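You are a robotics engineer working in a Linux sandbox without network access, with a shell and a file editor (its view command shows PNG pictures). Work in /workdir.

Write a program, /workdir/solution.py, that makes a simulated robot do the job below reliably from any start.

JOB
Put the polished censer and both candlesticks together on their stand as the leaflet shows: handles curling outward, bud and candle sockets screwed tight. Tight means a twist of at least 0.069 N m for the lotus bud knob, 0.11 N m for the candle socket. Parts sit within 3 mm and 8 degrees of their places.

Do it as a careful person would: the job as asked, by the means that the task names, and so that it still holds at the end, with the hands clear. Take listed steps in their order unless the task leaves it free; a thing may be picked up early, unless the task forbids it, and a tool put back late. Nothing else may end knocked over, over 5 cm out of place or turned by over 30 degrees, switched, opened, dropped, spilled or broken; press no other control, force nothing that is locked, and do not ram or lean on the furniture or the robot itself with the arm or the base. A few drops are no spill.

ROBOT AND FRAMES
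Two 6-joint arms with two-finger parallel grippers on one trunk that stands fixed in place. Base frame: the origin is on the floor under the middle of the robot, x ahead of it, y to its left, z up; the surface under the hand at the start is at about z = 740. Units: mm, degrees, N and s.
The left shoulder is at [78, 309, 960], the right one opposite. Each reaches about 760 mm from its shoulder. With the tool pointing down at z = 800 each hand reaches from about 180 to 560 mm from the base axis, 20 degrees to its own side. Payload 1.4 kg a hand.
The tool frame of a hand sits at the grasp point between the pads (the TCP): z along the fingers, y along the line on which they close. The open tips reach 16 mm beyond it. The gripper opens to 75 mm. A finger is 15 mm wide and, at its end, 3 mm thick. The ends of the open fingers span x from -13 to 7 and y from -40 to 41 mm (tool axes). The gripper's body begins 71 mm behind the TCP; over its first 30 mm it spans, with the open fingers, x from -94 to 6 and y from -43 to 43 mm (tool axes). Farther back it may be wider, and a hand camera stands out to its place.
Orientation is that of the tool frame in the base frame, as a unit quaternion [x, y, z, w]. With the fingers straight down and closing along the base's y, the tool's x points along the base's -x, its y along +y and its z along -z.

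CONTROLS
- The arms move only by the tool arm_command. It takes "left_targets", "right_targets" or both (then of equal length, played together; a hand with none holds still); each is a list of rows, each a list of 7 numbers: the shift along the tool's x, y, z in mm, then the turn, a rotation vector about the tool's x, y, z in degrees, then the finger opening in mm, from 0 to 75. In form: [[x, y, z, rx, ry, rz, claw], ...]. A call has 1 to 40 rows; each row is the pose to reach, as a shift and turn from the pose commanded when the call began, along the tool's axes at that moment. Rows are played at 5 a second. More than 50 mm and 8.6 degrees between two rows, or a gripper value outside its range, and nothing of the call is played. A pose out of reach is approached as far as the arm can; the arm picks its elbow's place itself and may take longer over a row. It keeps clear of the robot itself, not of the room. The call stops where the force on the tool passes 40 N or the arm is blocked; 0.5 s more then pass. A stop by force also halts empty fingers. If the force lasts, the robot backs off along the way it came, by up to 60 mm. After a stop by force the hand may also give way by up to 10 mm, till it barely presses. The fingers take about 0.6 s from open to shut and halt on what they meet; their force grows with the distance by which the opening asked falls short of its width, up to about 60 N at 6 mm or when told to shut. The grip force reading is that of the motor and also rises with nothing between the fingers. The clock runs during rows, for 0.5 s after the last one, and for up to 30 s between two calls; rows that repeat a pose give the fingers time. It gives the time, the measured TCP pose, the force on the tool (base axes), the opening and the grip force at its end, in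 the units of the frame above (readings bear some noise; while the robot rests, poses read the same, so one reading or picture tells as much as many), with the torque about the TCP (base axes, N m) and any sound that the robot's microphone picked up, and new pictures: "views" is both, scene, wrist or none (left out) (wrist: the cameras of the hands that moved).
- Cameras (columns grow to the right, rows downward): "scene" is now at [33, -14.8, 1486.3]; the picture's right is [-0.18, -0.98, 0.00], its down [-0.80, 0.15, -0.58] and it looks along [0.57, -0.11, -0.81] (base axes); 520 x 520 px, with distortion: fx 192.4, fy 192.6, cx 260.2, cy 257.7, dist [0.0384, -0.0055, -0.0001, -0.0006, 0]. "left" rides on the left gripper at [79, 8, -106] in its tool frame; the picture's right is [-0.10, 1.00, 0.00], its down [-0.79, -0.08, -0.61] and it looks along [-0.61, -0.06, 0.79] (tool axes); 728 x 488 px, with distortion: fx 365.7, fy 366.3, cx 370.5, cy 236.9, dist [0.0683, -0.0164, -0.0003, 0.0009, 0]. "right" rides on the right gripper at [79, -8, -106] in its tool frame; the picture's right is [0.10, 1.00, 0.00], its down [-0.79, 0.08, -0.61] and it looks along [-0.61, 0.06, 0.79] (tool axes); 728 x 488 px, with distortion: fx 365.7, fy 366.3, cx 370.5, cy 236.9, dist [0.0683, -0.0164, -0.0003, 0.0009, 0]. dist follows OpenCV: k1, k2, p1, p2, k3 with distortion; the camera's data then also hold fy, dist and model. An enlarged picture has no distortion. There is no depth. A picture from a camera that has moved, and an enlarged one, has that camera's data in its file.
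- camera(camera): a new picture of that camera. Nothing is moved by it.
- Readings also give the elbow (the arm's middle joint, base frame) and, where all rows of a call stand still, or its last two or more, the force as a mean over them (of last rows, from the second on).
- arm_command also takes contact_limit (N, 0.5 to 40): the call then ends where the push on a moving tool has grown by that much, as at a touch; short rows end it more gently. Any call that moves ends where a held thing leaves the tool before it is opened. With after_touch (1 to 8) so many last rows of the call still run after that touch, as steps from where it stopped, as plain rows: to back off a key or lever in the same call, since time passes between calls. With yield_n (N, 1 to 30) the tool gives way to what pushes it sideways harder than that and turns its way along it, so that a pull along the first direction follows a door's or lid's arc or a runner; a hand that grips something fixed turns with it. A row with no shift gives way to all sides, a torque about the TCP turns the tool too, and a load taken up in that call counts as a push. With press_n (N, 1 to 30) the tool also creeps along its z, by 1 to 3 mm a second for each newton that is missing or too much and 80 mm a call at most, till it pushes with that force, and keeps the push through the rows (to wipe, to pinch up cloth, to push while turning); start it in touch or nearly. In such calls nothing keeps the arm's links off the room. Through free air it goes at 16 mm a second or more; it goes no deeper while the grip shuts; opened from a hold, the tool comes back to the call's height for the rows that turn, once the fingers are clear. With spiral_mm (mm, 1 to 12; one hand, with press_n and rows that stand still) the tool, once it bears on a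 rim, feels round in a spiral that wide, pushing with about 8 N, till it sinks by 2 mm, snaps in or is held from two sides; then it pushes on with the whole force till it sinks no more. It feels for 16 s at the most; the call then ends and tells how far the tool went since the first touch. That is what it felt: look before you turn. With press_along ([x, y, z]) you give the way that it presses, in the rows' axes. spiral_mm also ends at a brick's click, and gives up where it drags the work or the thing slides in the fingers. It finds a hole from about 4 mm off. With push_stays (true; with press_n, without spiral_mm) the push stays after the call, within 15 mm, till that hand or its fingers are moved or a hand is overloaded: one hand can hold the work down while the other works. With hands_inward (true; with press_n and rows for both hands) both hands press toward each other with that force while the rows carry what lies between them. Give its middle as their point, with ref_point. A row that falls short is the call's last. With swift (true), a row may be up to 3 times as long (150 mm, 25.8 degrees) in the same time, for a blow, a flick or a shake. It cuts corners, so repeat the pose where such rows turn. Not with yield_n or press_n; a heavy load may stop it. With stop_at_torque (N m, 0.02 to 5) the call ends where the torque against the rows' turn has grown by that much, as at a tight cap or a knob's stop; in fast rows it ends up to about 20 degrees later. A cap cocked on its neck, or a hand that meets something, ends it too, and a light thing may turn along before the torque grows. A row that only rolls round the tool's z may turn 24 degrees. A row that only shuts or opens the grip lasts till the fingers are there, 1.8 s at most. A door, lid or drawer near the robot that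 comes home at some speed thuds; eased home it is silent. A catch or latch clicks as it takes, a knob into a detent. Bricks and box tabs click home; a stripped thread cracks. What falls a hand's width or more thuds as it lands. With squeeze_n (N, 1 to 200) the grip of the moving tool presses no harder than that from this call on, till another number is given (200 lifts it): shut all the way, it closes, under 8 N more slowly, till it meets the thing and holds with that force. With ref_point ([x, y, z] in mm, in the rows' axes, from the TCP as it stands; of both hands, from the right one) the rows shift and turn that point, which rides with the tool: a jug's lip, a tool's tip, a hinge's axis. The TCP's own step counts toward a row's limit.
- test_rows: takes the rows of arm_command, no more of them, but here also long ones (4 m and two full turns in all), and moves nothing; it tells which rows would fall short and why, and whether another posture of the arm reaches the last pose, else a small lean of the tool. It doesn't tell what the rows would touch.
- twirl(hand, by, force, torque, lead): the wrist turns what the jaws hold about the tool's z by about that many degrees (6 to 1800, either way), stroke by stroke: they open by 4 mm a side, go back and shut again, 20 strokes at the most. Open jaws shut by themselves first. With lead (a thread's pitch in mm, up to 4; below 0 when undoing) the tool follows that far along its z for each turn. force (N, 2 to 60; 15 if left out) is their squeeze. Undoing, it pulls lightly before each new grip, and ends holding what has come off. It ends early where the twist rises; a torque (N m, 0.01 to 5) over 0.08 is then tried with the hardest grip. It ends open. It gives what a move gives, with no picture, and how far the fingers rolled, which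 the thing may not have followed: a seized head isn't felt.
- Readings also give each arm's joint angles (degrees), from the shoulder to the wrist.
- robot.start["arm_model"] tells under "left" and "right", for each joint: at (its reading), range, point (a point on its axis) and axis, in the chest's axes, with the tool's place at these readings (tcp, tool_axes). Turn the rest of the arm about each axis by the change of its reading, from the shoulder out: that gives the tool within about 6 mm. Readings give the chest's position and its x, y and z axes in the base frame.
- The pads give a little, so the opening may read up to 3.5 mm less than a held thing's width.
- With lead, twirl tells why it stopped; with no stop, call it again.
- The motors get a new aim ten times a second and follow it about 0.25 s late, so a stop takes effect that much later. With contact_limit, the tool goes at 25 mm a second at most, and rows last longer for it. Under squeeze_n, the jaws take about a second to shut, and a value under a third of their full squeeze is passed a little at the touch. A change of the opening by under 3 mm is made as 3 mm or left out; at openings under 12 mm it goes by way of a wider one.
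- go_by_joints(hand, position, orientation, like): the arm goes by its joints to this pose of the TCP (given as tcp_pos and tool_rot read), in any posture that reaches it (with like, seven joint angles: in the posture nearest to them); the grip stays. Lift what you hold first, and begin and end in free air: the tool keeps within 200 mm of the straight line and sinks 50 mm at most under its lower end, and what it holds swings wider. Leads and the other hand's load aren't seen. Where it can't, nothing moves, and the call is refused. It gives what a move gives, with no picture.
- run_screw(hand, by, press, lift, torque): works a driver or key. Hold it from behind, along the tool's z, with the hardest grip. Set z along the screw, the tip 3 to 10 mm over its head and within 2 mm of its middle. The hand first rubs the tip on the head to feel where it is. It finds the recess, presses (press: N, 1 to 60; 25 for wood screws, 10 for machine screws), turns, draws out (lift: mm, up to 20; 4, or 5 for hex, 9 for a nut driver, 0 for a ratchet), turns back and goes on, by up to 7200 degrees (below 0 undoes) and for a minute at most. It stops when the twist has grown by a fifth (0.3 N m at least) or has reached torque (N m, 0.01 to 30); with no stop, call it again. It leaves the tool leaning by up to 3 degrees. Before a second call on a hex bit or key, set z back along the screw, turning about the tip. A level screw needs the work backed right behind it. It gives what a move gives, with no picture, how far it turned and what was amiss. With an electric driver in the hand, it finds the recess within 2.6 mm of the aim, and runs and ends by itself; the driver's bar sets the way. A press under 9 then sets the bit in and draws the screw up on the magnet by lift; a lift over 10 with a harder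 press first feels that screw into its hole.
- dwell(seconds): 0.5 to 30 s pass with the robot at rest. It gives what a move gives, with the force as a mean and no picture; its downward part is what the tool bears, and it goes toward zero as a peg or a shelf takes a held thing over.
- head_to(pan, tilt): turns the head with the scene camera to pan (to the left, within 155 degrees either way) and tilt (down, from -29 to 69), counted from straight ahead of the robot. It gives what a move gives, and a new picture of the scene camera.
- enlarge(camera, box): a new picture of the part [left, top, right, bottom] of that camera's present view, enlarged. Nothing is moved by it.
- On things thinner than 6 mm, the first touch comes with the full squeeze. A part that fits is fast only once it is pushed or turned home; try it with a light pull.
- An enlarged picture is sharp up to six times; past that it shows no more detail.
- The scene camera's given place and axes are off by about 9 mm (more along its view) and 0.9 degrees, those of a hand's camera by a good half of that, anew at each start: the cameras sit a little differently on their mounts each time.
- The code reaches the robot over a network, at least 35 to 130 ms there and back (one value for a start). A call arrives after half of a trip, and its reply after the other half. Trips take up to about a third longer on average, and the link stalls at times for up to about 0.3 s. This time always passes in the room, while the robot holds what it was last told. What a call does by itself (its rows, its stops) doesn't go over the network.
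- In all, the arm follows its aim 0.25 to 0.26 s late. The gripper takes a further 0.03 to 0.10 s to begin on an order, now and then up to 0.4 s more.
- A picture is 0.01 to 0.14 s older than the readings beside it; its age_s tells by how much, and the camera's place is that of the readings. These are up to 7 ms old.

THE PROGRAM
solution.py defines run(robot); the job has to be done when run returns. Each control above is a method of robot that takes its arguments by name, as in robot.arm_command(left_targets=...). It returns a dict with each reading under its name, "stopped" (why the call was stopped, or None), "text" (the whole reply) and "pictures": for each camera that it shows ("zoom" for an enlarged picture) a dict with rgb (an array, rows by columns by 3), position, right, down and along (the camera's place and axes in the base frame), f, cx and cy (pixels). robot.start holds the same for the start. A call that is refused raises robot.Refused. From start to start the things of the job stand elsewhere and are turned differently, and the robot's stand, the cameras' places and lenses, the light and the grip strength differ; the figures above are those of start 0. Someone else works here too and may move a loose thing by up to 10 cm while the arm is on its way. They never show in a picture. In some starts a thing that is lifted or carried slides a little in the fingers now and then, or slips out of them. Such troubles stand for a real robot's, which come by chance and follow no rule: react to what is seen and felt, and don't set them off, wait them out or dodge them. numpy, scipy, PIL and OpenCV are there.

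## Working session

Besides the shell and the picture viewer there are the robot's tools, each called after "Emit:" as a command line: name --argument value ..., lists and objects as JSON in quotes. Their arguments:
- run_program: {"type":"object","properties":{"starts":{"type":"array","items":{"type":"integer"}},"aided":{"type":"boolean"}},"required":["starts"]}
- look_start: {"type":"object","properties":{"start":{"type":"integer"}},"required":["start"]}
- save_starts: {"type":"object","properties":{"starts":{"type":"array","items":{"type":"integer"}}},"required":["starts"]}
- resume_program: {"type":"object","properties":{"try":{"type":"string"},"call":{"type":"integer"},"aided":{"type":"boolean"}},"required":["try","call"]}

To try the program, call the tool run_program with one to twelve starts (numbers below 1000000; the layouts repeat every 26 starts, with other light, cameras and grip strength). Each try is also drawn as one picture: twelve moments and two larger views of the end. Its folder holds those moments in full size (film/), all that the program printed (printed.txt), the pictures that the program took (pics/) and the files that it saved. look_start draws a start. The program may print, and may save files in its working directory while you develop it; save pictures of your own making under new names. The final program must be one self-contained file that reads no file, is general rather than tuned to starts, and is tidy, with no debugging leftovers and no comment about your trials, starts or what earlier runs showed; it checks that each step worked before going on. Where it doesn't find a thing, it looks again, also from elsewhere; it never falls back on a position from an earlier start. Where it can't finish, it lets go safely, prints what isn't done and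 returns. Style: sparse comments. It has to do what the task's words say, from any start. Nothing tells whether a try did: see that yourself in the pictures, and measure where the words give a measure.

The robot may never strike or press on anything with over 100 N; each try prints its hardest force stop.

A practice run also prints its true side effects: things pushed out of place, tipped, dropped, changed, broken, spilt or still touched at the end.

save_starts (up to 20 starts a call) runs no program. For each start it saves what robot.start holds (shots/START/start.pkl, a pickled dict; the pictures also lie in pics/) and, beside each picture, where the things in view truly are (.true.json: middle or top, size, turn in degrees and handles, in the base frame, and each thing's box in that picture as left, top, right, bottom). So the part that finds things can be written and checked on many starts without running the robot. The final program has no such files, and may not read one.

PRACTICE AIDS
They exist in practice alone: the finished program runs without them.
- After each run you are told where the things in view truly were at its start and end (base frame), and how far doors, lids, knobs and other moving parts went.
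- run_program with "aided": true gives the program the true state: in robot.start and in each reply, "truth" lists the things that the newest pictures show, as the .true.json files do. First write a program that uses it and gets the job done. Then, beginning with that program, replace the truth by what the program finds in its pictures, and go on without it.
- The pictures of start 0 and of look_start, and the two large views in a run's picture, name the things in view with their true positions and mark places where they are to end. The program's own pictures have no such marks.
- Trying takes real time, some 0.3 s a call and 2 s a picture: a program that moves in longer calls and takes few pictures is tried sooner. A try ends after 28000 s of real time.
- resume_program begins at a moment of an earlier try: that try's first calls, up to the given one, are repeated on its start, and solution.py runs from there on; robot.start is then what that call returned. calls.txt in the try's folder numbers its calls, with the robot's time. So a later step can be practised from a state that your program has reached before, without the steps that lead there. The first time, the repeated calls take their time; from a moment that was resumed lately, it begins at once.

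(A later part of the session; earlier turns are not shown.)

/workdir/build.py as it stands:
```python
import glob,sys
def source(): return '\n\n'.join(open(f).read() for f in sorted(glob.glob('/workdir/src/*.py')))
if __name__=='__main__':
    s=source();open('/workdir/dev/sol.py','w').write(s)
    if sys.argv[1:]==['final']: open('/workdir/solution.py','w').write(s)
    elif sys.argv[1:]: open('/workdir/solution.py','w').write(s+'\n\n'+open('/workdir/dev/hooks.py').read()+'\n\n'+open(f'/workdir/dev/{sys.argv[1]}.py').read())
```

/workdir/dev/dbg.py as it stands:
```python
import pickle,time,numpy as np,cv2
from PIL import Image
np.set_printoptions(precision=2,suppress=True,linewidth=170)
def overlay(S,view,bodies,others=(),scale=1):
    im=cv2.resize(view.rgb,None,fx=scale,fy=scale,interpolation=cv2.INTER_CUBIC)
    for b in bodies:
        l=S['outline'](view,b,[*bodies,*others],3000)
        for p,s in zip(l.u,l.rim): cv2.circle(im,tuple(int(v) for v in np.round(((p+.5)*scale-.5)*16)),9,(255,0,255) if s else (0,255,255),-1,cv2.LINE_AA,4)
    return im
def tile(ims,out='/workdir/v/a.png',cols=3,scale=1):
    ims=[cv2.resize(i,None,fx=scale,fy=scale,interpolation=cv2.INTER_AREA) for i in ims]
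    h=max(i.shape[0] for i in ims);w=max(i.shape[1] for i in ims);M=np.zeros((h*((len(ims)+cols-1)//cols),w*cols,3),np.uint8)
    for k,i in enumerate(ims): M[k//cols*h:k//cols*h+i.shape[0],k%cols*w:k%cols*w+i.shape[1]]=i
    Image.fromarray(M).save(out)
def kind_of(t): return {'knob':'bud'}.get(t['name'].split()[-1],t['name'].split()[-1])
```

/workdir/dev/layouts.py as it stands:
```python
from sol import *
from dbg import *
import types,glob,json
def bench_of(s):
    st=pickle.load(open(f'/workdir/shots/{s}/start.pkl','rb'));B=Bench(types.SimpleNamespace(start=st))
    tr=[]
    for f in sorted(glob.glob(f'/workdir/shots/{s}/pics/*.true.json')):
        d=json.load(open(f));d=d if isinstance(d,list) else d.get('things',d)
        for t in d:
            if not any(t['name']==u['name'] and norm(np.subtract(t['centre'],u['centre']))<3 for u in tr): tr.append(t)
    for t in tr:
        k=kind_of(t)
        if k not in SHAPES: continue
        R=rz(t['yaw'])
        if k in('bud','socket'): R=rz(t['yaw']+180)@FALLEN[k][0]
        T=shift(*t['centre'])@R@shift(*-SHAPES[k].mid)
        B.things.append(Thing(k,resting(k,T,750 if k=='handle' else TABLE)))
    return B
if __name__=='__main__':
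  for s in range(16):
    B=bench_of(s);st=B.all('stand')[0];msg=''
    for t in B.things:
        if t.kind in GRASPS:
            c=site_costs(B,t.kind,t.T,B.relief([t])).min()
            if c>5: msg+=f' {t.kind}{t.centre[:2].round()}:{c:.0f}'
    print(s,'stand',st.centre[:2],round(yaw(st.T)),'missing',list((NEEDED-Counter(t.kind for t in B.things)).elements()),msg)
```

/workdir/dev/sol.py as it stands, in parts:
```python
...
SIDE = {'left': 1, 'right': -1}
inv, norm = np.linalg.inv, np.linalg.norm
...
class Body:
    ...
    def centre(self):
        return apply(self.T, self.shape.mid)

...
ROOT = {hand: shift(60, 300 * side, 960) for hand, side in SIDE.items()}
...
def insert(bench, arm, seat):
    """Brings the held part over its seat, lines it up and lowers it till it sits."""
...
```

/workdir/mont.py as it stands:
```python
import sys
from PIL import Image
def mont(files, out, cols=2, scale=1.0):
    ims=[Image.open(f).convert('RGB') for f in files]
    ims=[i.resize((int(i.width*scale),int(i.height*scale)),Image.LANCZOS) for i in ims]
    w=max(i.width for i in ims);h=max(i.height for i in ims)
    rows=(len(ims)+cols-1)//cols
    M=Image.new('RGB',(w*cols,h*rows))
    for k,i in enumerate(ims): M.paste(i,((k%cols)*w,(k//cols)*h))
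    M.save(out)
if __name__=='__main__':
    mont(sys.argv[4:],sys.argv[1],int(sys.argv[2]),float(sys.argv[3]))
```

```bash
cd /workdir && ls runs/035_start9 | head -80 | tr '\n' ' '; grep -v "^\[.*\] look" runs/035_start9/log.txt | cut -c1-220 | head -70
```

```text
a0323.jpg a0326.jpg a0336.jpg a0357.jpg a0360.jpg a0367.jpg a0371.jpg a0393.jpg a0396.jpg a0403.jpg a0411.jpg calls.txt film film.png held0320.pkl held0323.pkl held0326.pkl held0336.pkl held0354.pkl held0357.pkl held0360.pkl held0367.pkl held0371.pkl held0390.pkl held0393.pkl held0396.pkl held0403.pkl held0411.pkl log.txt o0312.jpg o0314.jpg o0317.jpg o0320.jpg o0322.jpg o0323.jpg o0325.jpg o0326.jpg o0335.jpg o0336.jpg o0343.jpg o0345.jpg o0347.jpg o0351.jpg o0354.jpg o0356.jpg o0357.jpg o0359.jpg o0360.jpg o0366.jpg o0367.jpg o0370.jpg o0371.jpg o0378.jpg o0380.jpg o0382.jpg o0387.jpg o0390.jpg o0392.jpg o0393.jpg o0395.jpg o0396.jpg o0402.jpg o0403.jpg o0410.jpg o0411.jpg o0418.jpg pics plays.pkl printed.txt solution.py [309 0s c2] (np.float64(1.7738715997037184), '/workdir/runs/034_start9/state_bud.pkl')
[310 0s c2] bring handle left 0.28 [530.31 317.23 778.79] False
[318 654s c3] picked handle [ 0.19  0.45 -0.22 -0.06  1.44  0.76] 5.50 6
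[320 656s c3] fits 65.20 [0.64] [ 0.1 -0.1  0.4 -0.1  0.2 -0.2] 74.90 [0.7] [-1.  -0.1  1.8  0.1  3.8 -0.4]
[320 656s c3] held handle - seen 0 gap 5.5 d [-0.16 -0.12 -0.35  0.14  0.21  0.14]
[323 662s c4] fits 54.49 [0.59] [ 0.1 -0.2 -0.2 -0.3 -0.1 -0.1] 60.88 [0.64] [ 0.1 -0.2  0.3  1.7  0.2 -0.3]
[323 662s c4] held handle - seen 0 gap 5.5 d [ 0.01  0.15  0.54 -0.2  -0.52  0.  ]
[326 665s c4] fits 48.31 [0.57] [ 0.1 -0.4  0.3 -0.1  0.  -0.1] 51.02 [0.58] [ 0.  -0.3  0.5  0.6  0.2 -0.2]
[326 665s c4] held handle - seen 0 gap 5.5 d [-0.26 -0.04 -0.45  0.11  0.25 -0.05]
[326 665s c4] over [ 1.52 -0.53  7.36 -0.02  0.09  0.72]
[333 674s c5] trimmed [ 0.    1.12  0.   -0.03  0.08  0.  ]
[334 676s c5] entry [-0.25 -0.14 -4.69  0.2   1.38  0.54]
[336 676s c6] fits 9.12 [0.43] [-0.1  0.1 -0.2 -0.  -0.1 -0. ] 19.00 [0.52] [  1.   -6.1   0.3 -12.2  -2.    0.4]
[336 676s c6] held handle - seen 0 gap 5.5 d [ 0.59 -0.08  0.38 -0.12  0.05 -0.05]
[336 676s c6] entry [-1.33 -0.26 -5.09  0.36  1.37  0.33]
[339 681s c6] seated [-1.57 -0.86 -1.44 -0.05  0.2  -0.23]
[343 686s c6] DONE handle 0.57 0.63 dz 0.34 sc 0.57 [([549.0, 364.0, 779.0], -1.0, 0), ([415.0, 15.0, 843.0], -81.0, 0)]
[343 686s c6] bring handle left 7.03 [532.5  372.85 778.71] True
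[352 700s c7] picked handle [-0.12  1.16  0.7  -0.24  0.41  0.37] 5.50 6
[354 702s c7] fits 56.56 [0.64] [-0.4 -0.2 -0.  -0.2  0.4 -0.1] 72.16 [0.74] [-1.1 -0.2  0.8 -0.3  3.1 -0.2]
[354 702s c7] held handle - seen 0 gap 5.5 d [ 0.38 -0.25 -0.05  0.26  0.41  0.05]
[357 706s c8] fits 57.46 [0.25 0.69] [ 0.2 -0.3  0.1 -0.4 -0.2 -0.1] 109.51 [0.5  0.76] [ 0.  -2.6  2.4 -5.1  0.  -0.3]
[357 706s c8] held handle - seen 0 gap 5.5 d [ 1.73  0.11 -2.74 -0.1   4.7   0.17]
[360 710s c9] fits 94.51 [0.48 0.72] [ 0.1 -0.2 -0.1 -0.4 -0.  -0.1] 93.74 [0.36 0.59] [ 0.1  0.6  0.2 10.1 -0.7 -0.3]
[360 710s c9] held handle - seen 0 gap 5.5 d [ 0.18 -0.08  0.07  0.08  0.45  0.1 ]
[360 710s c9] over [ 0.08  0.42  6.49 -0.6  -0.09 -0.46]
[367 717s c10] fits 89.82 [0.46 0.73] [ 0.1  0.2 -0.2 -0.1 -0.1 -0.1] 96.75 [0.39 0.6 ] [ 0.2  1.2 -0.9 10.2 -0.6 -0.2]
[367 717s c10] held handle - seen 0 gap 5.5 d [-0.36  0.01  0.14 -0.   -0.32 -0.02]
[367 717s c11] over [ 3.02 -0.43  7.01 -0.02 -0.91 -0.14]
[368 720s c11] trimmed [ 0.    0.91  0.   -0.02 -0.06  0.  ]
[369 722s c11] entry [-2.17  0.74 -4.6  -0.05  0.52 -0.  ]
[371 722s c12] fits 53.86 [0.4  0.57] [ 0.1  0.1  0.  -0.1  0.  -0. ] 63.06 [0.51 0.55] [ 0.2  0.1  0.4  0.5 -0.  -0.2]
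[371 722s c12] held handle - seen 0 gap 5.5 d [ 0.06 -0.02 -0.18 -0.09 -0.05 -0.06]
[371 722s c12] entry [-0.42 -0.24 -4.03 -0.06  0.46  0.34]
[374 727s c12] seated [-0.37  0.37  0.82 -0.04  0.18 -0.17]
[378 732s c12] DONE handle 0.66 0.90 dz 1.99 sc 0.71 [([538.0, 318.0, 779.0], 88.0, 0), ([415.0, 15.0, 843.0], -81.0, 0)]
[378 732s c12] bring handle left 1.36 [519.44 327.43 778.23] False
[388 750s c13] picked handle [-0.07  1.84  0.01 -0.22  0.38 -0.51] 5.10 6
[390 752s c14] fits 94.40 [0.64] [-0.1 -0.3  0.3 -0.4 -0.2  0.2] 100.18 [0.65] [-0.1  0.   1.  -0.7 -0.2  0.3]
[390 752s c14] held handle - seen 0 gap 5.1 d [-0.42 -0.12 -0.23 -0.31 -0.36 -0.17]
[393 757s c15] fits 54.74 [0.5] [-0.2 -0.3  0.2 -0.3 -0.2  0.3] 73.54 [0.48] [-1.5 12.6 -1.7 12.1  1.1  0.2]
[393 757s c15] held handle - seen 0 gap 5.1 d [ 0.08 -0.17  0.08  0.12  0.06 -0.07]
[396 760s c16] fits 73.69 [0.56] [-0.1 -0.2  0.2 -0.2 -0.2  0.3] 76.40 [0.56] [-0.1  0.3  0.8 -0.6 -0.2  0.4]
[396 760s c16] held handle - seen 0 gap 5.1 d [ 0.16  0.12 -0.   -0.07  0.03  0.01]
[396 760s c16] over [ 2.07  1.65  6.92  0.4   0.08 -0.85]
[403 767s c17] fits 83.03 [0.6] [ 0.1 -0.3  0.2 -0.4 -0.5  0.3] 97.84 [0.61] [-0.1  2.1  0.   1.6 -0.3  0.4]
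[403 767s c17] held handle - seen 0 gap 5.1 d [-0.21  0.25  0.   -0.24 -0.15  0.04]
[403 767s c17] over [ 1.53 -1.35  6.55  0.06 -0.26 -0.12]
[406 772s c17] trimmed [ 0.    1.07  0.   -0.02 -0.04  0.  ]
[409 776s c17] entry [-0.97  0.22 -5.83  0.94  1.05 -0.16]
[411 776s c17] fits 62.39 [0.54] [-0.2  0.1  0.1  0.1 -0.2  0.2] 80.35 [0.61] [-0.3  2.9 -0.6  2.9 -0.1  0.2]
[411 776s c17] held handle - seen 0 gap 5.1 d [ 0.46 -0.29  0.03  0.26  0.54  0.01]
[411 776s c17] entry [-0.14  0.1  -5.38  1.51  1.53 -0.78]
[414 781s c17] seated [ 0.33  0.49 -0.83  0.17 -0.07 -0.06]
[418 785s c18] TROUBLE the handle is not where it was [([398.0, 121.0, 843.0], 99.0, 0), ([415.0, 15.0, 843.0], -80.0, 0)]
```

```bash
cd /workdir && R=runs/035_start9; python mont.py v/m.jpg 3 1 $R/a0323.jpg $R/a0336.jpg $R/a0357.jpg $R/a0371.jpg $R/a0396.jpg $R/a0411.jpg; python mont.py v/m2.jpg 2 1 $R/o0326.jpg $R/o0360.jpg $R/o0403.jpg $R/o0418.jpg
```

```text
(no output)
```

View /workdir/v/m.jpg

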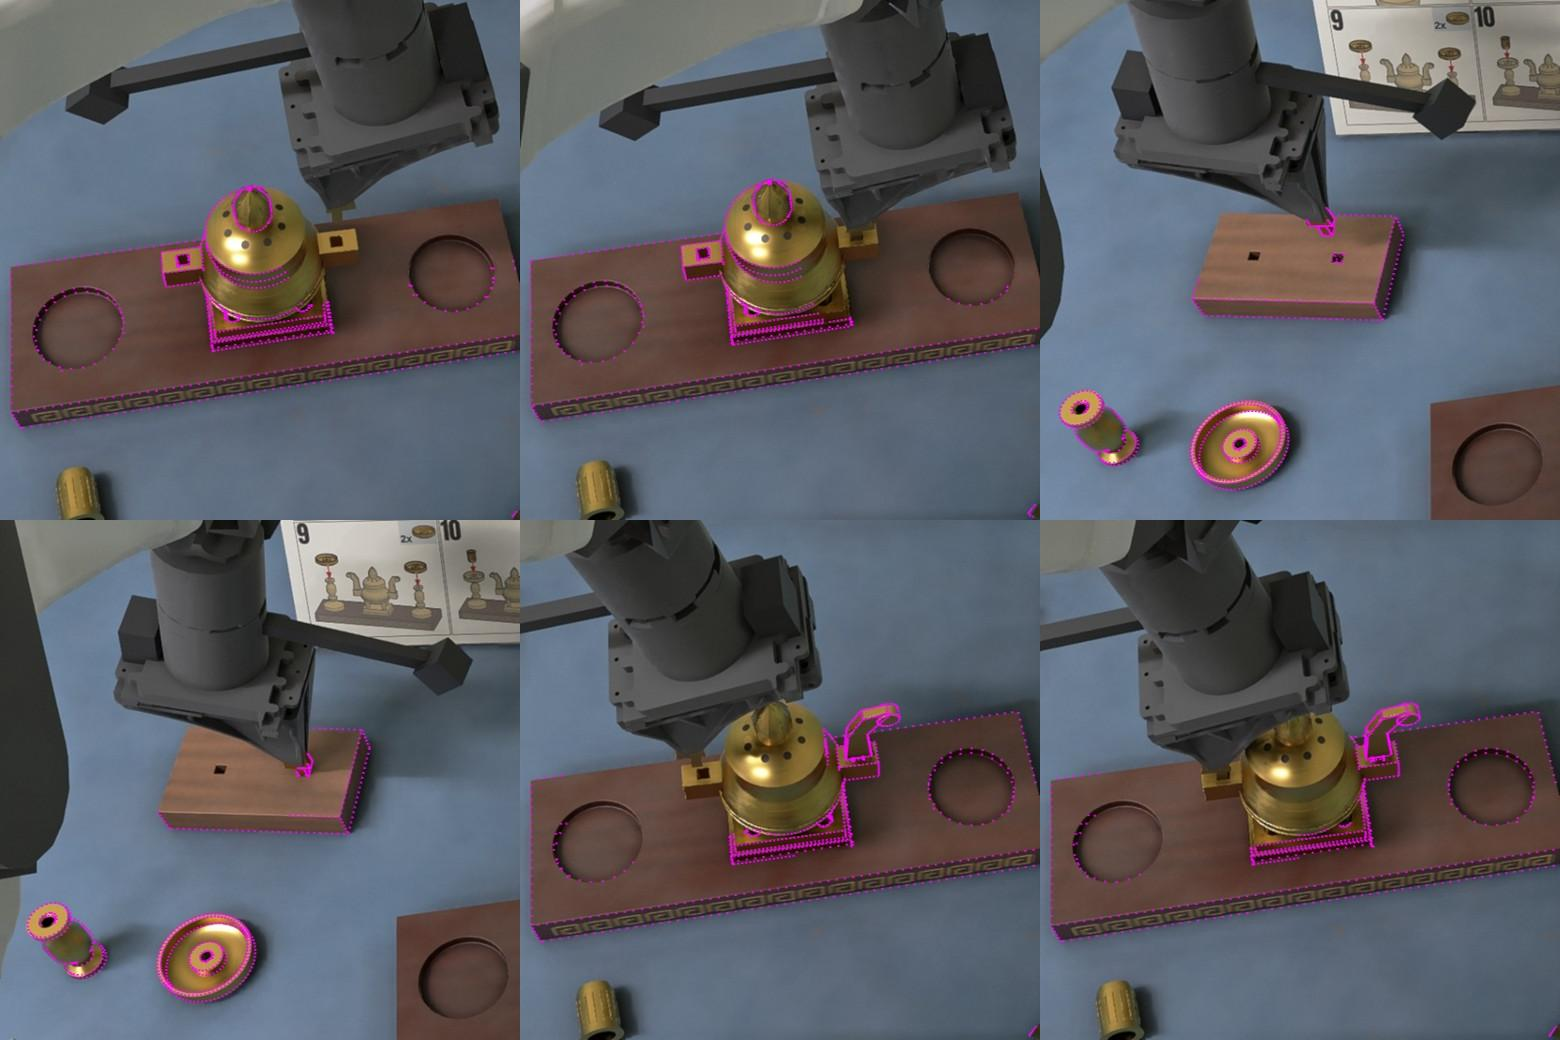

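View /workdir/v/m2.jpg

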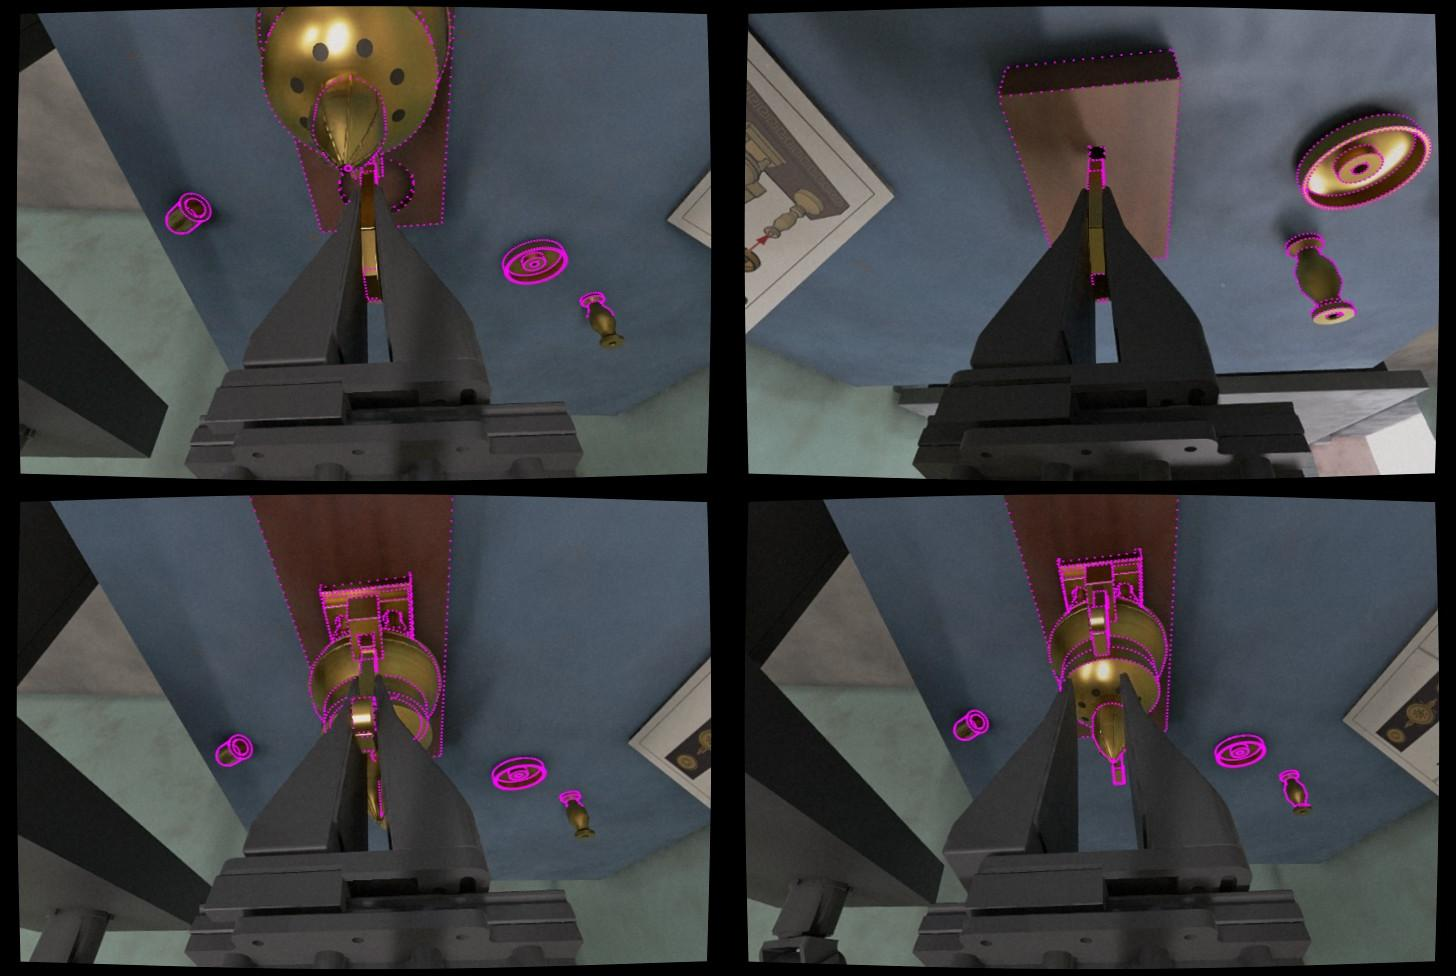

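```bash
cd /workdir && for d in 034_start9 034_start3 034_start14 034_start11; do echo $d; grep "twist" runs/$d/log.txt | awk '{printf "%s:%s ", $5, $9; } END {print ""}'; done; grep "twist" runs/034_start9/log.txt | head -3; grep "STATE\|bring\|DONE" runs/034_start9/log.txt | awk '{print $2,$4,$5}' | tr '\n' ';'
cat > dev/t_far.py <<'E'
import sys;sys.path.insert(0,'/workdir/dev')
from layouts import *
for s in range(16):
    B=bench_of(s)
    r=sorted([(min(norm(t.centre[:2]-ROOT[h][:2,3]) for h in SIDE),t.kind) for t in B.things if t.kind!='leaflet'],reverse=True)
    print(s,' '.join(f'{k}:{d:.0f}' for d,k in r[:5]),'| near',' '.join(f'{k}:{d:.0f}' for d,k in r[-2:]), 'minx',min(round(t.centre[0]) for t in B.things))
E
python build.py; OPENBLAS_NUM_THREADS=1 python dev/t_far.py
```

```text
034_start9
1:0.09 2:0.13 3:0.10 4:0.12 5:0.07 6:0.09 7:0.10 8:0.18 9:0.11 10:0.09 11:0.05 12:0.10 13:0.07 14:0.26 15:0.24 1:0.08 2:0.11 3:0.08 4:0.13 5:0.05 6:0.09 7:0.07 8:0.07 9:0.32 10:0.36 1:0.06 2:0.05 3:0.09 4:0.13 5:0.08 6:0.10 7:0.11 8:0.10 9:0.37 10:0.28 
034_start3
1:0.07 2:0.08 3:0.09 4:0.10 5:0.07 6:0.08 7:0.07 8:0.08 9:0.10 10:0.07 11:0.10 12:0.05 13:0.11 14:0.27 15:0.30 1:0.07 2:0.05 3:0.08 4:0.09 5:0.07 6:0.06 7:0.08 8:0.05 9:0.28 10:0.29 1:0.09 2:0.10 3:0.02 4:0.08 5:0.07 6:0.07 7:0.04 8:0.07 9:0.31 10:0.31 
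034_start14
1:0.08 2:0.11 3:0.10 4:0.10 5:0.08 6:0.11 7:0.11 8:0.10 9:0.08 10:0.08 11:0.12 12:0.10 13:0.07 14:0.27 15:0.26 16:0.26 17:0.24 
034_start11
1:0.10 2:0.08 3:0.12 4:0.10 5:0.07 6:0.11 7:0.06 8:0.07 9:0.10 10:0.08 11:0.08 12:0.11 13:0.09 14:0.25 15:0.27 
[234 370s c40] twist 1 156 16.95 0.26 0.09 14.90 [-3.6 -0.4 -4.3]
[239 389s c40] twist 2 312 16.95 0.20 0.13 15.00 [-3.1 -0.3 -4.1]
[244 408s c40] twist 3 468 16.95 0.21 0.10 16.80 [-3.2 -0.6 -3.7]
49s STATE cal;49s bring plinth;90s DONE plinth;90s STATE plinth;90s bring bowl;143s DONE bowl;143s STATE bowl;143s bring lid;153s bring lid;210s DONE lid;210s STATE lid;210s bring bud;252s bring bud;293s bring bud;640s DONE bud;640s STATE bud;640s bring handle;856s bring handle;981s DONE handle;981s bring handle;1143s bring handle;1200s DONE handle;1200s bring handle;1245s DONE handle;1245s STATE handle;1245s bring foot;1304s DONE foot;1304s bring foot;1370s DONE foot;1370s STATE foot;1370s bring stem;1412s DONE stem;1412s bring stem;1496s DONE stem;1496s STATE stem;1496s bring dish;1568s DONE dish;1568s bring dish;1633s DONE dish;1633s STATE dish;1633s bring socket;1684s bring socket;1737s bring socket;1998s DONE socket;1998s bring socket;2038s bring socket;2073s bring socket;2399s DONE socket;2399s STATE socket;0 stand:626 dish:582 handle:566 handle:560 bowl:537 | near dish:338 stem:304 minx 343
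1 bud:620 bowl:597 stem:507 socket:473 socket:473 | near foot:307 dish:275 minx 308
2 plinth:634 stem:617 socket:616 dish:559 handle:552 | near foot:342 stem:339 minx 352
3 dish:609 bowl:603 foot:588 stand:539 foot:514 | near stem:312 stem:293 minx 335
4 plinth:550 dish:540 foot:538 stand:449 socket:434 | near socket:287 lid:247 minx 288
5 stem:643 stand:581 bowl:556 socket:540 socket:537 | near dish:352 foot:295 minx 339
6 stem:643 handle:610 block:598 bowl:558 foot:498 | near stem:287 bud:249 minx 291
7 handle:767 handle:736 socket:733 stem:644 dish:626 | near socket:284 foot:242 minx 230
8 stem:550 foot:547 dish:527 stand:470 handle:442 | near socket:279 socket:273 minx 293
9 stem:628 bud:562 dish:548 plinth:546 handle:493 | near foot:264 socket:262 minx 273
10 lid:555 foot:534 dish:509 foot:472 handle:443 | near socket:232 dish:213 minx 234
11 bowl:603 socket:587 foot:575 bud:551 stem:533 | near lid:309 foot:279 minx 296
12 foot:704 plinth:611 stand:553 stem:517 bowl:490 | near socket:317 stem:280 minx 340
13 stem:618 stand:545 bowl:543 handle:535 dish:532 | near lid:267 foot:230 minx 276
14 socket:628 foot:556 dish:531 stem:529 dish:525 | near plinth:279 bowl:260 minx 309
15 foot:509 stand:490 stem:417 foot:386 handle:373 | near bud:203 dish:200 minx 238
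```

```bash
cd /workdir && ls runs/034_start11/pics | head -8; ls runs/034_start11/pics | wc -l; cat runs/034_start11/printed.txt | head -30; head -c 600 runs/034_start11/calls.txt; grep -n "TROUBLE\|TEXT" runs/034_start11/log.txt runs/034_start14/log.txt runs/033_start11/log.txt runs/033_start14/log.txt runs/033_start12/log.txt| cut -c1-200 | head -50; du -sh runs; df -h . | tail -1
```

```text
000_left.json
000_left.png
000_right.json
000_right.png
000_scene.json
000_scene.png
006_scene.json
006_scene.png
682
the lid has left the fingers
the bowl has left the fingers
the bud does not go in
the handle cannot be put there as it is held
the handle cannot be put there as it is held
the handle cannot be put there as it is held
a handle cannot be found
the left arm did not get to its goal
a handle cannot be found
no handle is within reach
no handle is within reach
a handle cannot be found
1 3.2 s arm_command
2 4.0 s go_by_joints
3 7.2 s arm_command
4 7.9 s go_by_joints
5 9.0 s head_to
6 9.1 s enlarge
7 9.2 s enlarge
8 9.2 s enlarge
9 9.3 s enlarge
10 9.4 s enlarge
11 9.4 s enlarge
12 9.5 s enlarge
13 9.5 s enlarge
14 18.4 s arm_command
15 18.5 s enlarge
16 19.0 s camera
17 22.1 s arm_command
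18 22.1 s camera
19 26.0 s arm_command
20 26.0 s camera
21 29.0 s arm_command
22 29.1 s camera
23 33.9 s arm_command
24 38.1 s arm_command
25 38.2 s enlarge
26 38.6 s camera
27 41.5 s arm_command
28 41.5 s camera
29 45.4 s arm_command
30 45.4 s camera
31 48.6 s arm_command
32 48.6 s camera
runs/034_start11/log.txt:20:[45 78s c27] TROUBLE the lid has left the fingers [([298.0, 46.0, 751.0], -74.0, 0)]
runs/034_start11/log.txt:70:[174 266s c59] TROUBLE the bowl has left the fingers [([669.0, -348.0, 774.0], 176.0, 0)]
runs/034_start11/log.txt:205:[401 560s c92] TROUBLE the bud does not go in [([400.0, 31.0, 900.0], 15.0, 5)]
runs/034_start11/log.txt:257:[572 986s c103] TROUBLE the handle cannot be put there as it is held [([517.0, 376.0, 779.0], -36.0, 0), ([480.0, 330.0, 797.0], -34.0, 2)]
runs/034_start11/log.txt:283:[650 1075s c109] TROUBLE the handle cannot be put there as it is held [([513.0, 373.0, 779.0], -37.0, 0), ([472.0, 327.0, 798.0], -38.0, 2)]
runs/034_start11/log.txt:358:[875 1332s c126] TROUBLE the handle cannot be put there as it is held [([505.0, 370.0, 797.0], -38.0, 2), ([549.0, 256.0, 743.0], -138.0, 90)]
runs/034_start11/log.txt:439:[1118 1639s c149] TROUBLE a handle cannot be found [([501.0, 248.0, 755.0], 110.0, 85), ([549.0, 256.0, 743.0], -138.0, 90)]
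runs/034_start11/log.txt:451:[1150 1689s c158] TROUBLE the left arm did not get to its goal [([501.0, 248.0, 755.0], 110.0, 85), ([549.0, 256.0, 743.0], -138.0, 90)]
runs/034_start11/log.txt:470:[1195 1767s c171] TROUBLE a handle cannot be found [([501.0, 248.0, 755.0], 110.0, 85), ([549.0, 256.0, 743.0], -138.0, 90)]
runs/034_start11/log.txt:480:[1221 1809s c185] TROUBLE no handle is within reach [([501.0, 248.0, 755.0], 110.0, 85), ([549.0, 256.0, 743.0], -138.0, 90)]
runs/034_start11/log.txt:486:[1239 1836s c194] TROUBLE no handle is within reach [([501.0, 248.0, 755.0], 110.0, 85), ([549.0, 256.0, 743.0], -138.0, 90)]
runs/034_start11/log.txt:504:[1282 1922s c208] TROUBLE a handle cannot be found [([501.0, 248.0, 755.0], 110.0, 85), ([549.0, 256.0, 743.0], -138.0, 90)]
runs/034_start14/log.txt:40:[88 127s c18] TROUBLE the bowl is not where it was [([326.0, -247.0, 774.0], 103.0, 0)]
runs/034_start14/log.txt:98:[181 243s c32] TROUBLE the bud is not where it was [([426.0, -342.0, 750.0], -39.0, 90)]
runs/034_start14/log.txt:115:[221 295s c39] TROUBLE the bud has left the fingers [([376.0, -335.0, 755.0], -48.0, 0)]
runs/034_start14/log.txt:325:[705 1097s c75] TROUBLE the handle does not go in [([472.0, 306.0, 793.0], -88.0, 21), ([434.0, -54.0, 843.0], -91.0, 0)]
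runs/034_start14/log.txt:401:[886 1306s c93] TROUBLE no handle is within reach [([468.0, 353.0, 777.0], -88.0, 94), ([434.0, -54.0, 843.0], -91.0, 0)]
runs/034_start14/log.txt:410:[910 1341s c100] TROUBLE no handle is within reach [([468.0, 353.0, 777.0], -88.0, 94), ([434.0, -54.0, 843.0], -91.0, 0)]
runs/034_start14/log.txt:413:[922 1353s c103] TROUBLE no handle is within reach [([468.0, 353.0, 777.0], -88.0, 94), ([434.0, -54.0, 843.0], -91.0, 0)]
runs/034_start14/log.txt:419:[940 1375s c108] TROUBLE no handle is within reach [([468.0, 353.0, 777.0], -88.0, 94), ([434.0, -54.0, 843.0], -91.0, 0)]
runs/034_start14/log.txt:438:[985 1455s c121] TROUBLE a handle cannot be found [([468.0, 353.0, 777.0], -88.0, 94), ([434.0, -54.0, 843.0], -91.0, 0)]
runs/034_start14/log.txt:443:[1001 1470s c125] TROUBLE no handle is within reach [([468.0, 353.0, 777.0], -88.0, 94), ([434.0, -54.0, 843.0], -91.0, 0)]
runs/034_start14/log.txt:461:[1044 1540s c136] TROUBLE a handle cannot be found [([468.0, 353.0, 777.0], -88.0, 94), ([434.0, -54.0, 843.0], -91.0, 0)]
runs/033_start11/log.txt:137:[270 398s] TROUBLE the bud has left the fingers
runs/033_start11/log.txt:146:[297 425s] TROUBLE the right arm stopped: stopped in row 10 (right hand): the held thing left the tool; the commanded pose is now the measured one
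runs/033_start11/log.txt:183:[413 648s] TROUBLE the bud is not where it was
runs/033_start11/log.txt:185:[423 656s] TROUBLE no bud is within reach
runs/033_start11/log.txt:187:[432 659s] TROUBLE no bud is within reach
runs/033_start11/log.txt:189:[441 662s] TROUBLE no bud is within reach
runs/033_start14/log.txt:117:[237 312s] TROUBLE the bud is not where it was
runs/033_start14/log.txt:121:[249 328s] TROUBLE the bud is not where it was
runs/033_start14/log.txt:125:[261 342s] TROUBLE the bud is not where it was
runs/033_start14/log.txt:131:[285 370s] TROUBLE the bud is not where it was
runs/033_start14/log.txt:136:[299 387s] TROUBLE the bud is not where it was
runs/033_start14/log.txt:141:[313 404s] TROUBLE the bud is not where it was
runs/033_start12/log.txt:203:[434 759s] TROUBLE the handle cannot be put there as it is held
runs/033_start12/log.txt:207:[452 776s] TROUBLE no handle is within reach
runs/033_start12/log.txt:209:[461 779s] TROUBLE no handle is within reach
runs/033_start12/log.txt:211:[470 783s] TROUBLE no handle is within reach
runs/033_start12/log.txt:213:[479 786s] TROUBLE no handle is within reach
runs/033_start12/log.txt:215:[488 790s] TROUBLE no handle is within reach
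2.2G	runs
/dev/vda        252G  3.9G   78G   5% /
```

```bash
cd /workdir && sed -n '12,22p;62,72p' runs/034_start11/log.txt | cut -c1-200; sed -n '106,116p' runs/034_start14/log.txt | cut -c1-200; sed -n '128,147p' runs/033_start11/log.txt | cut -c1-180; grep -h "held" runs/034_start11/log.txt | grep -v handle | awk '{print $1,$5,$6,$10,$12,$13,$14,$15,$16,$17,$18}' | head -50
```

```text
[32 49s c12] STATE cal
[32 49s c12] rehearse inf
[32 49s c25] bring lid right 5.55 [ 305.41 -109.85  758.33] True
[34 65s c26] look right True d [ 1.6 -1.1  0.  -0.1 -0.1 -0.3] stan0.66/0.6 sock0.82/1.0 plin0.50/0.3 lid0.78/0.9
[36 67s c26] look right True d [-0.2  0.4 -0.3 -0.  -0.   0. ] stan0.69/0.6 lid0.76/0.8
[40 72s c26] look right True d [-0.2  0.3 -0.2  0.  -0.   0. ] stan0.72/0.6 lid0.81/0.7
[41 74s c26] picked lid [ 0.53 -0.14  0.45 -0.31  0.45 -0.14] 54.80 56
[45 78s c27] look right True d [-0.1 -0.  -0.1  0.   0.   0.1] stan0.71/0.7 foot0.75/1.0 sock0.81/0.9 foot0.76/0.9 plin0.69/0.6
[45 78s c27] TROUBLE the lid has left the fingers [([298.0, 46.0, 751.0], -74.0, 0)]
[59 90s c28] survey gone [] new ['lid'] missing []
[59 90s c40] bring lid right 5.58 [314.68 -99.82 758.3 ] True
[154 241s c59] DONE plinth 0.66 0.65 dz 0.09 sc 0.66 [([398.0, 30.0, 769.0], -108.0, 0)]
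[154 241s c59] STATE plinth
[154 241s c59] bring bowl right 2.09 [ 672.19 -356.6   774.42] False
[156 246s c59] look right True d [-0.3  0.1 -0.3 -0.1  0.1 -0.1] bowl0.57/0.6
[158 248s c59] look right True d [ 0.  -0.5 -0.4 -0.1 -0.1 -0. ] bowl0.59/0.7
[169 260s c59] look right True d [ 0.2  0.5 -0.2 -0.  -0.   0. ] bowl0.59/0.6
[170 262s c59] picked bowl [ 4.98  0.17  2.29  0.51 -0.87  0.66] 52.80 54
[174 266s c59] look right False d [-0.2  0.   0.3  0.   0.1 -0. ] 
[174 266s c59] TROUBLE the bowl has left the fingers [([669.0, -348.0, 774.0], 176.0, 0)]
[188 278s c61] survey gone [] new ['bowl'] missing []
[188 278s c61] bring bowl right 2.42 [ 679.56 -358.37  774.4 ] False
[202 266s c38] held bud 0.53/0.6 seen 154 gap 19.6 d [ 0.52 -0.1   0.13  0.   -1.18 -0.06]
[204 272s c38] look right False d [ 0.8 -1.1 -0.3 -0.1  0.2 -0.2] foot0.09/0.0
[206 275s c38] set down [-4.61  1.   -1.15 -0.06  1.15 -0.03] 1 9.52 [ 390. -330.  740.]
[209 280s c38] bring bud right 0.19 [ 385.54 -329.41  755.25] False
[211 284s c39] look right True d [ 0.6 -0.1  0.5  0.3 -0.3 -0.2] stan0.74/0.8 bud0.53/1.0
[213 286s c39] look right True d [ 0.1  0.3 -0.3 -0.1  0.   0.1] stan0.79/0.7 bud0.54/1.0
[216 289s c39] look right True d [ 0.1 -0.1 -0.   0.  -0.   0. ] stan0.84/0.4 bud0.57/1.0
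[217 290s c39] picked bud [ 0.27 -0.74  0.58  0.02  0.37  0.15] 19.60 20.00
[221 295s c39] look right True d [ 0.3 -0.4  0.1 -0.2 -0.  -0. ] stan0.78/0.7 dish0.71/0.9 foot0.74/0.9
[221 295s c39] TROUBLE the bud has left the fingers [([376.0, -335.0, 755.0], -48.0, 0)]
[235 305s c41] survey gone [] new ['bud'] missing []
[250 366s] held bud 0.48/0.5 seen 139 gap 19.4 d [ 0.42 -0.01  0.02  0.01 -0.99  0.01]
[252 374s] look right True d [ 2.1 -1.5 -0.2 -0.3 -0.3 -0.2] stem0.73/0.6
[254 378s] set down [-5.03  2.79 -1.67  0.78  1.18  0.28] 1 9.12 [ 330. -450.  740.]
[257 382s] bring bud right 0.19 [ 324.99 -447.58  755.25] False
[259 386s] look right True d [-0.8 -0.1  0.   0.1 -0.   0.1] dish0.64/0.7 bud0.54/1.0 stem0.76/0.8
[261 388s] look right True d [ 0.2  0.6  0.  -0.   0.1  0.1] dish0.56/0.8 bud0.58/1.0 stem0.76/0.8
[265 392s] look right True d [ 0.1  0.1  0.  -0.   0.  -0. ] dish0.57/0.7 bud0.52/1.0 stem0.79/0.8
[266 394s] picked bud [ 0.41  0.4   0.47 -0.3   0.22 -0.25] 19.70 20.00
[270 398s] look right True d [-0.3 -0.3 -0.3 -0.   0.  -0.1] dish0.64/0.7 stem0.76/0.8
[270 398s] TROUBLE the bud has left the fingers
[283 406s] survey gone [] new ['bud'] missing []
[283 406s] bring bud right 0.19 [ 329.02 -451.95  755.25] False
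[285 411s] look right True d [ 0.  -0.   0.4  0.  -0.1 -0. ] dish0.65/0.7 stem0.79/0.8 bud0.49/1.0
[287 413s] look right True d [0.2 0.5 0.1 0.  0.  0. ] dish0.58/0.8 stem0.77/0.8 bud0.58/1.0
[292 418s] look right True d [ 0.  -0.1 -0.1  0.   0.  -0. ] dish0.59/0.8 stem0.77/0.8 bud0.52/1.0
[293 420s] picked bud [ 0.57  0.12  0.75  0.07  0.54 -0.29] 19.70 20.00
[295 421s] look right True d [-0.4 -0.3 -0.5 -0.1  0.1 -0. ] dish0.65/0.8 stem0.75/0.8
[295 421s] held bud 0.70/1.0 seen 175 gap 19.7 d [ 0.6  -0.01 -1.7  -0.03  3.58 -0.01]
[297 425s] TROUBLE the right arm stopped: stopped in row 10 (right hand): the held thing left the tool; the commanded pose is now the measured one
[310 434s] survey gone [] new ['bud'] missing []
[72 lid 0.82/0.7 54.8 [-0.57 0.04 -0.27 -0.08 -0.64 0.02] 
[107 stand 0.59/0.7 51.3 [ 2.14 0.15 3.44 0.17 11.76 -0.78]
[126 plinth 0.67/0.7 47.6 [-0.16 -0.01 -0.52 0.25 -0.5 -0.02] 
[128 plinth 0.62/0.6 47.6 [ 0.03 -0.03 -0.03 0.06 0.09 -0.04]
[130 plinth 0.65/0.6 47.6 [-0.13 -0.01 0.11 0.07 -0.07 -0.03] 
[139 plinth 0.65/0.6 47.6 [-0.07 0.01 0.07 0.02 -0.08 0.01] 
[147 plinth 0.70/0.6 47.6 [ 0.02 -0.02 -0.02 0.05 -0. -0.01]
[198 bowl 0.59/0.7 53.1 [-2.09 -0.21 0.02 -0.24 0.26 -0.56] 
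[200 bowl 0.62/0.3 53.1 [ 0.24 0.16 0.11 -0.05 0.31 0.12]
[202 bowl 0.61/0.3 53.1 [ 0.09 -0.1 0.05 0.1 0.12 0.05]
[212 bowl 0.60/0.3 53.1 [-0.12 -0.01 0.16 0.04 -0.04 0.03] 
[218 bowl 0.59/0.4 53.1 [ 0.23 0.2 -0.21 -0.17 0.14 0.06]
[239 lid 0.79/0.6 54.8 [-0.39 -0.05 -0.45 0.29 -0.73 -0.06] 
[241 lid 0.70/0.2 54.8 [ 0.28 0.06 -0.26 -0.04 0.28 0.01]
[243 lid 0.68/0.2 54.8 [ 0.24 0.06 -0.17 -0.14 0.3 0.04]
[252 lid 0.67/0.1 54.8 [ 0.13 0.02 -0.12 -0.08 0.21 0.03]
[259 lid 0.67/0.1 54.8 [ 0.02 -0.05 -0.09 0.03 -0.05 -0.01]
[265 lid 0.57/0.2 54.8 [ 0.13 0.04 -0.04 -0.08 0.05 0.02]
[288 bud 0.66/1.0 30.2 [ 1. 0. -2.12 -0.03 0.94 0.21]
[310 bud 0.64/0.5 19.4 [ 3.86 0.02 -2.9 -0. 7.78 -0.
[331 bud 0.72/1.0 19.7 [ 2.17 -0.02 -3.49 0.01 7.94 -0.01]
[333 bud 0.76/1.0 19.7 [-0.16 -0.03 -0.06 0. -0.19 -0.01] 
[335 bud 0.67/0.7 19.7 [-0.04 -0.01 -0.03 -0.01 -0.14 0. ]
[339 bud 0.69/0.8 19.7 [-0. -0. -0.01 -0.03 -0.15 0.01] 
[345 bud 0.69/0.7 19.7 [ 0. 0. -0.01 -0.02 -0.17 0.01]
[348 bud 0.71/0.8 19.7 [ 0.01 0.01 -0.01 -0.02 -0.16 0.01]
[353 bud 0.71/0.8 19.7 [-0.05 0.01 -0.06 -0.03 -0.15 0.01] 
[357 bud 0.70/0.7 19.7 [ 0.04 0.02 0.01 -0.01 -0.25 0.
[360 bud 0.73/0.7 19.7 [ 0. 0.01 -0.03 -0.01 -0.16 0.
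[365 bud 0.69/0.8 19.7 [-0.02 0.01 -0.05 -0.03 -0.11 0.01] 
[370 bud 0.70/0.8 19.7 [ 0.03 0. -0.02 -0.02 -0.12 0.01]
[373 bud 0.70/0.7 19.7 [ 0. 0. -0.04 -0.02 -0.09 0.01]
[383 bud 0.69/0.7 19.7 [-0.04 -0. -0.03 -0.02 -0.17 0.01] 
[386 bud 0.72/0.8 19.7 [ 0.04 0.01 -0.03 -0.02 -0.06 0.01]
[390 bud 0.72/0.8 19.7 [ 0.02 -0.01 -0.03 -0.02 -0.04 0.01]
[393 bud 0.73/0.6 19.7 [ 0.01 -0. -0.04 -0.02 -0.06 0.
[400 bud 0.72/0.6 19.7 [ 0.01 0. -0.05 -0.03 -0.04 0.01]
[436 bud 0.60/1.0 19.7 [-0.99 -0.06 -0.24 -0.04 -0.79 0.01] 
[438 bud 0.63/1.0 19.7 [-0.08 0.06 0.03 -0.01 -0.35 0. ]
[440 bud 0.64/0.7 19.7 [ 0.04 0.1 0.12 0.03 -0.4 -0.01]
[451 bud 0.62/0.7 19.7 [-0.01 0.02 0.03 0.01 -0.09 -0. ]
[464 bud 0.56/0.7 19.7 [-0. 0.04 0.07 0.01 -0.16 -0. ]
[467 bud 0.59/0.7 19.7 [ 0.05 0.02 0.02 0.01 0.01 -0.
```

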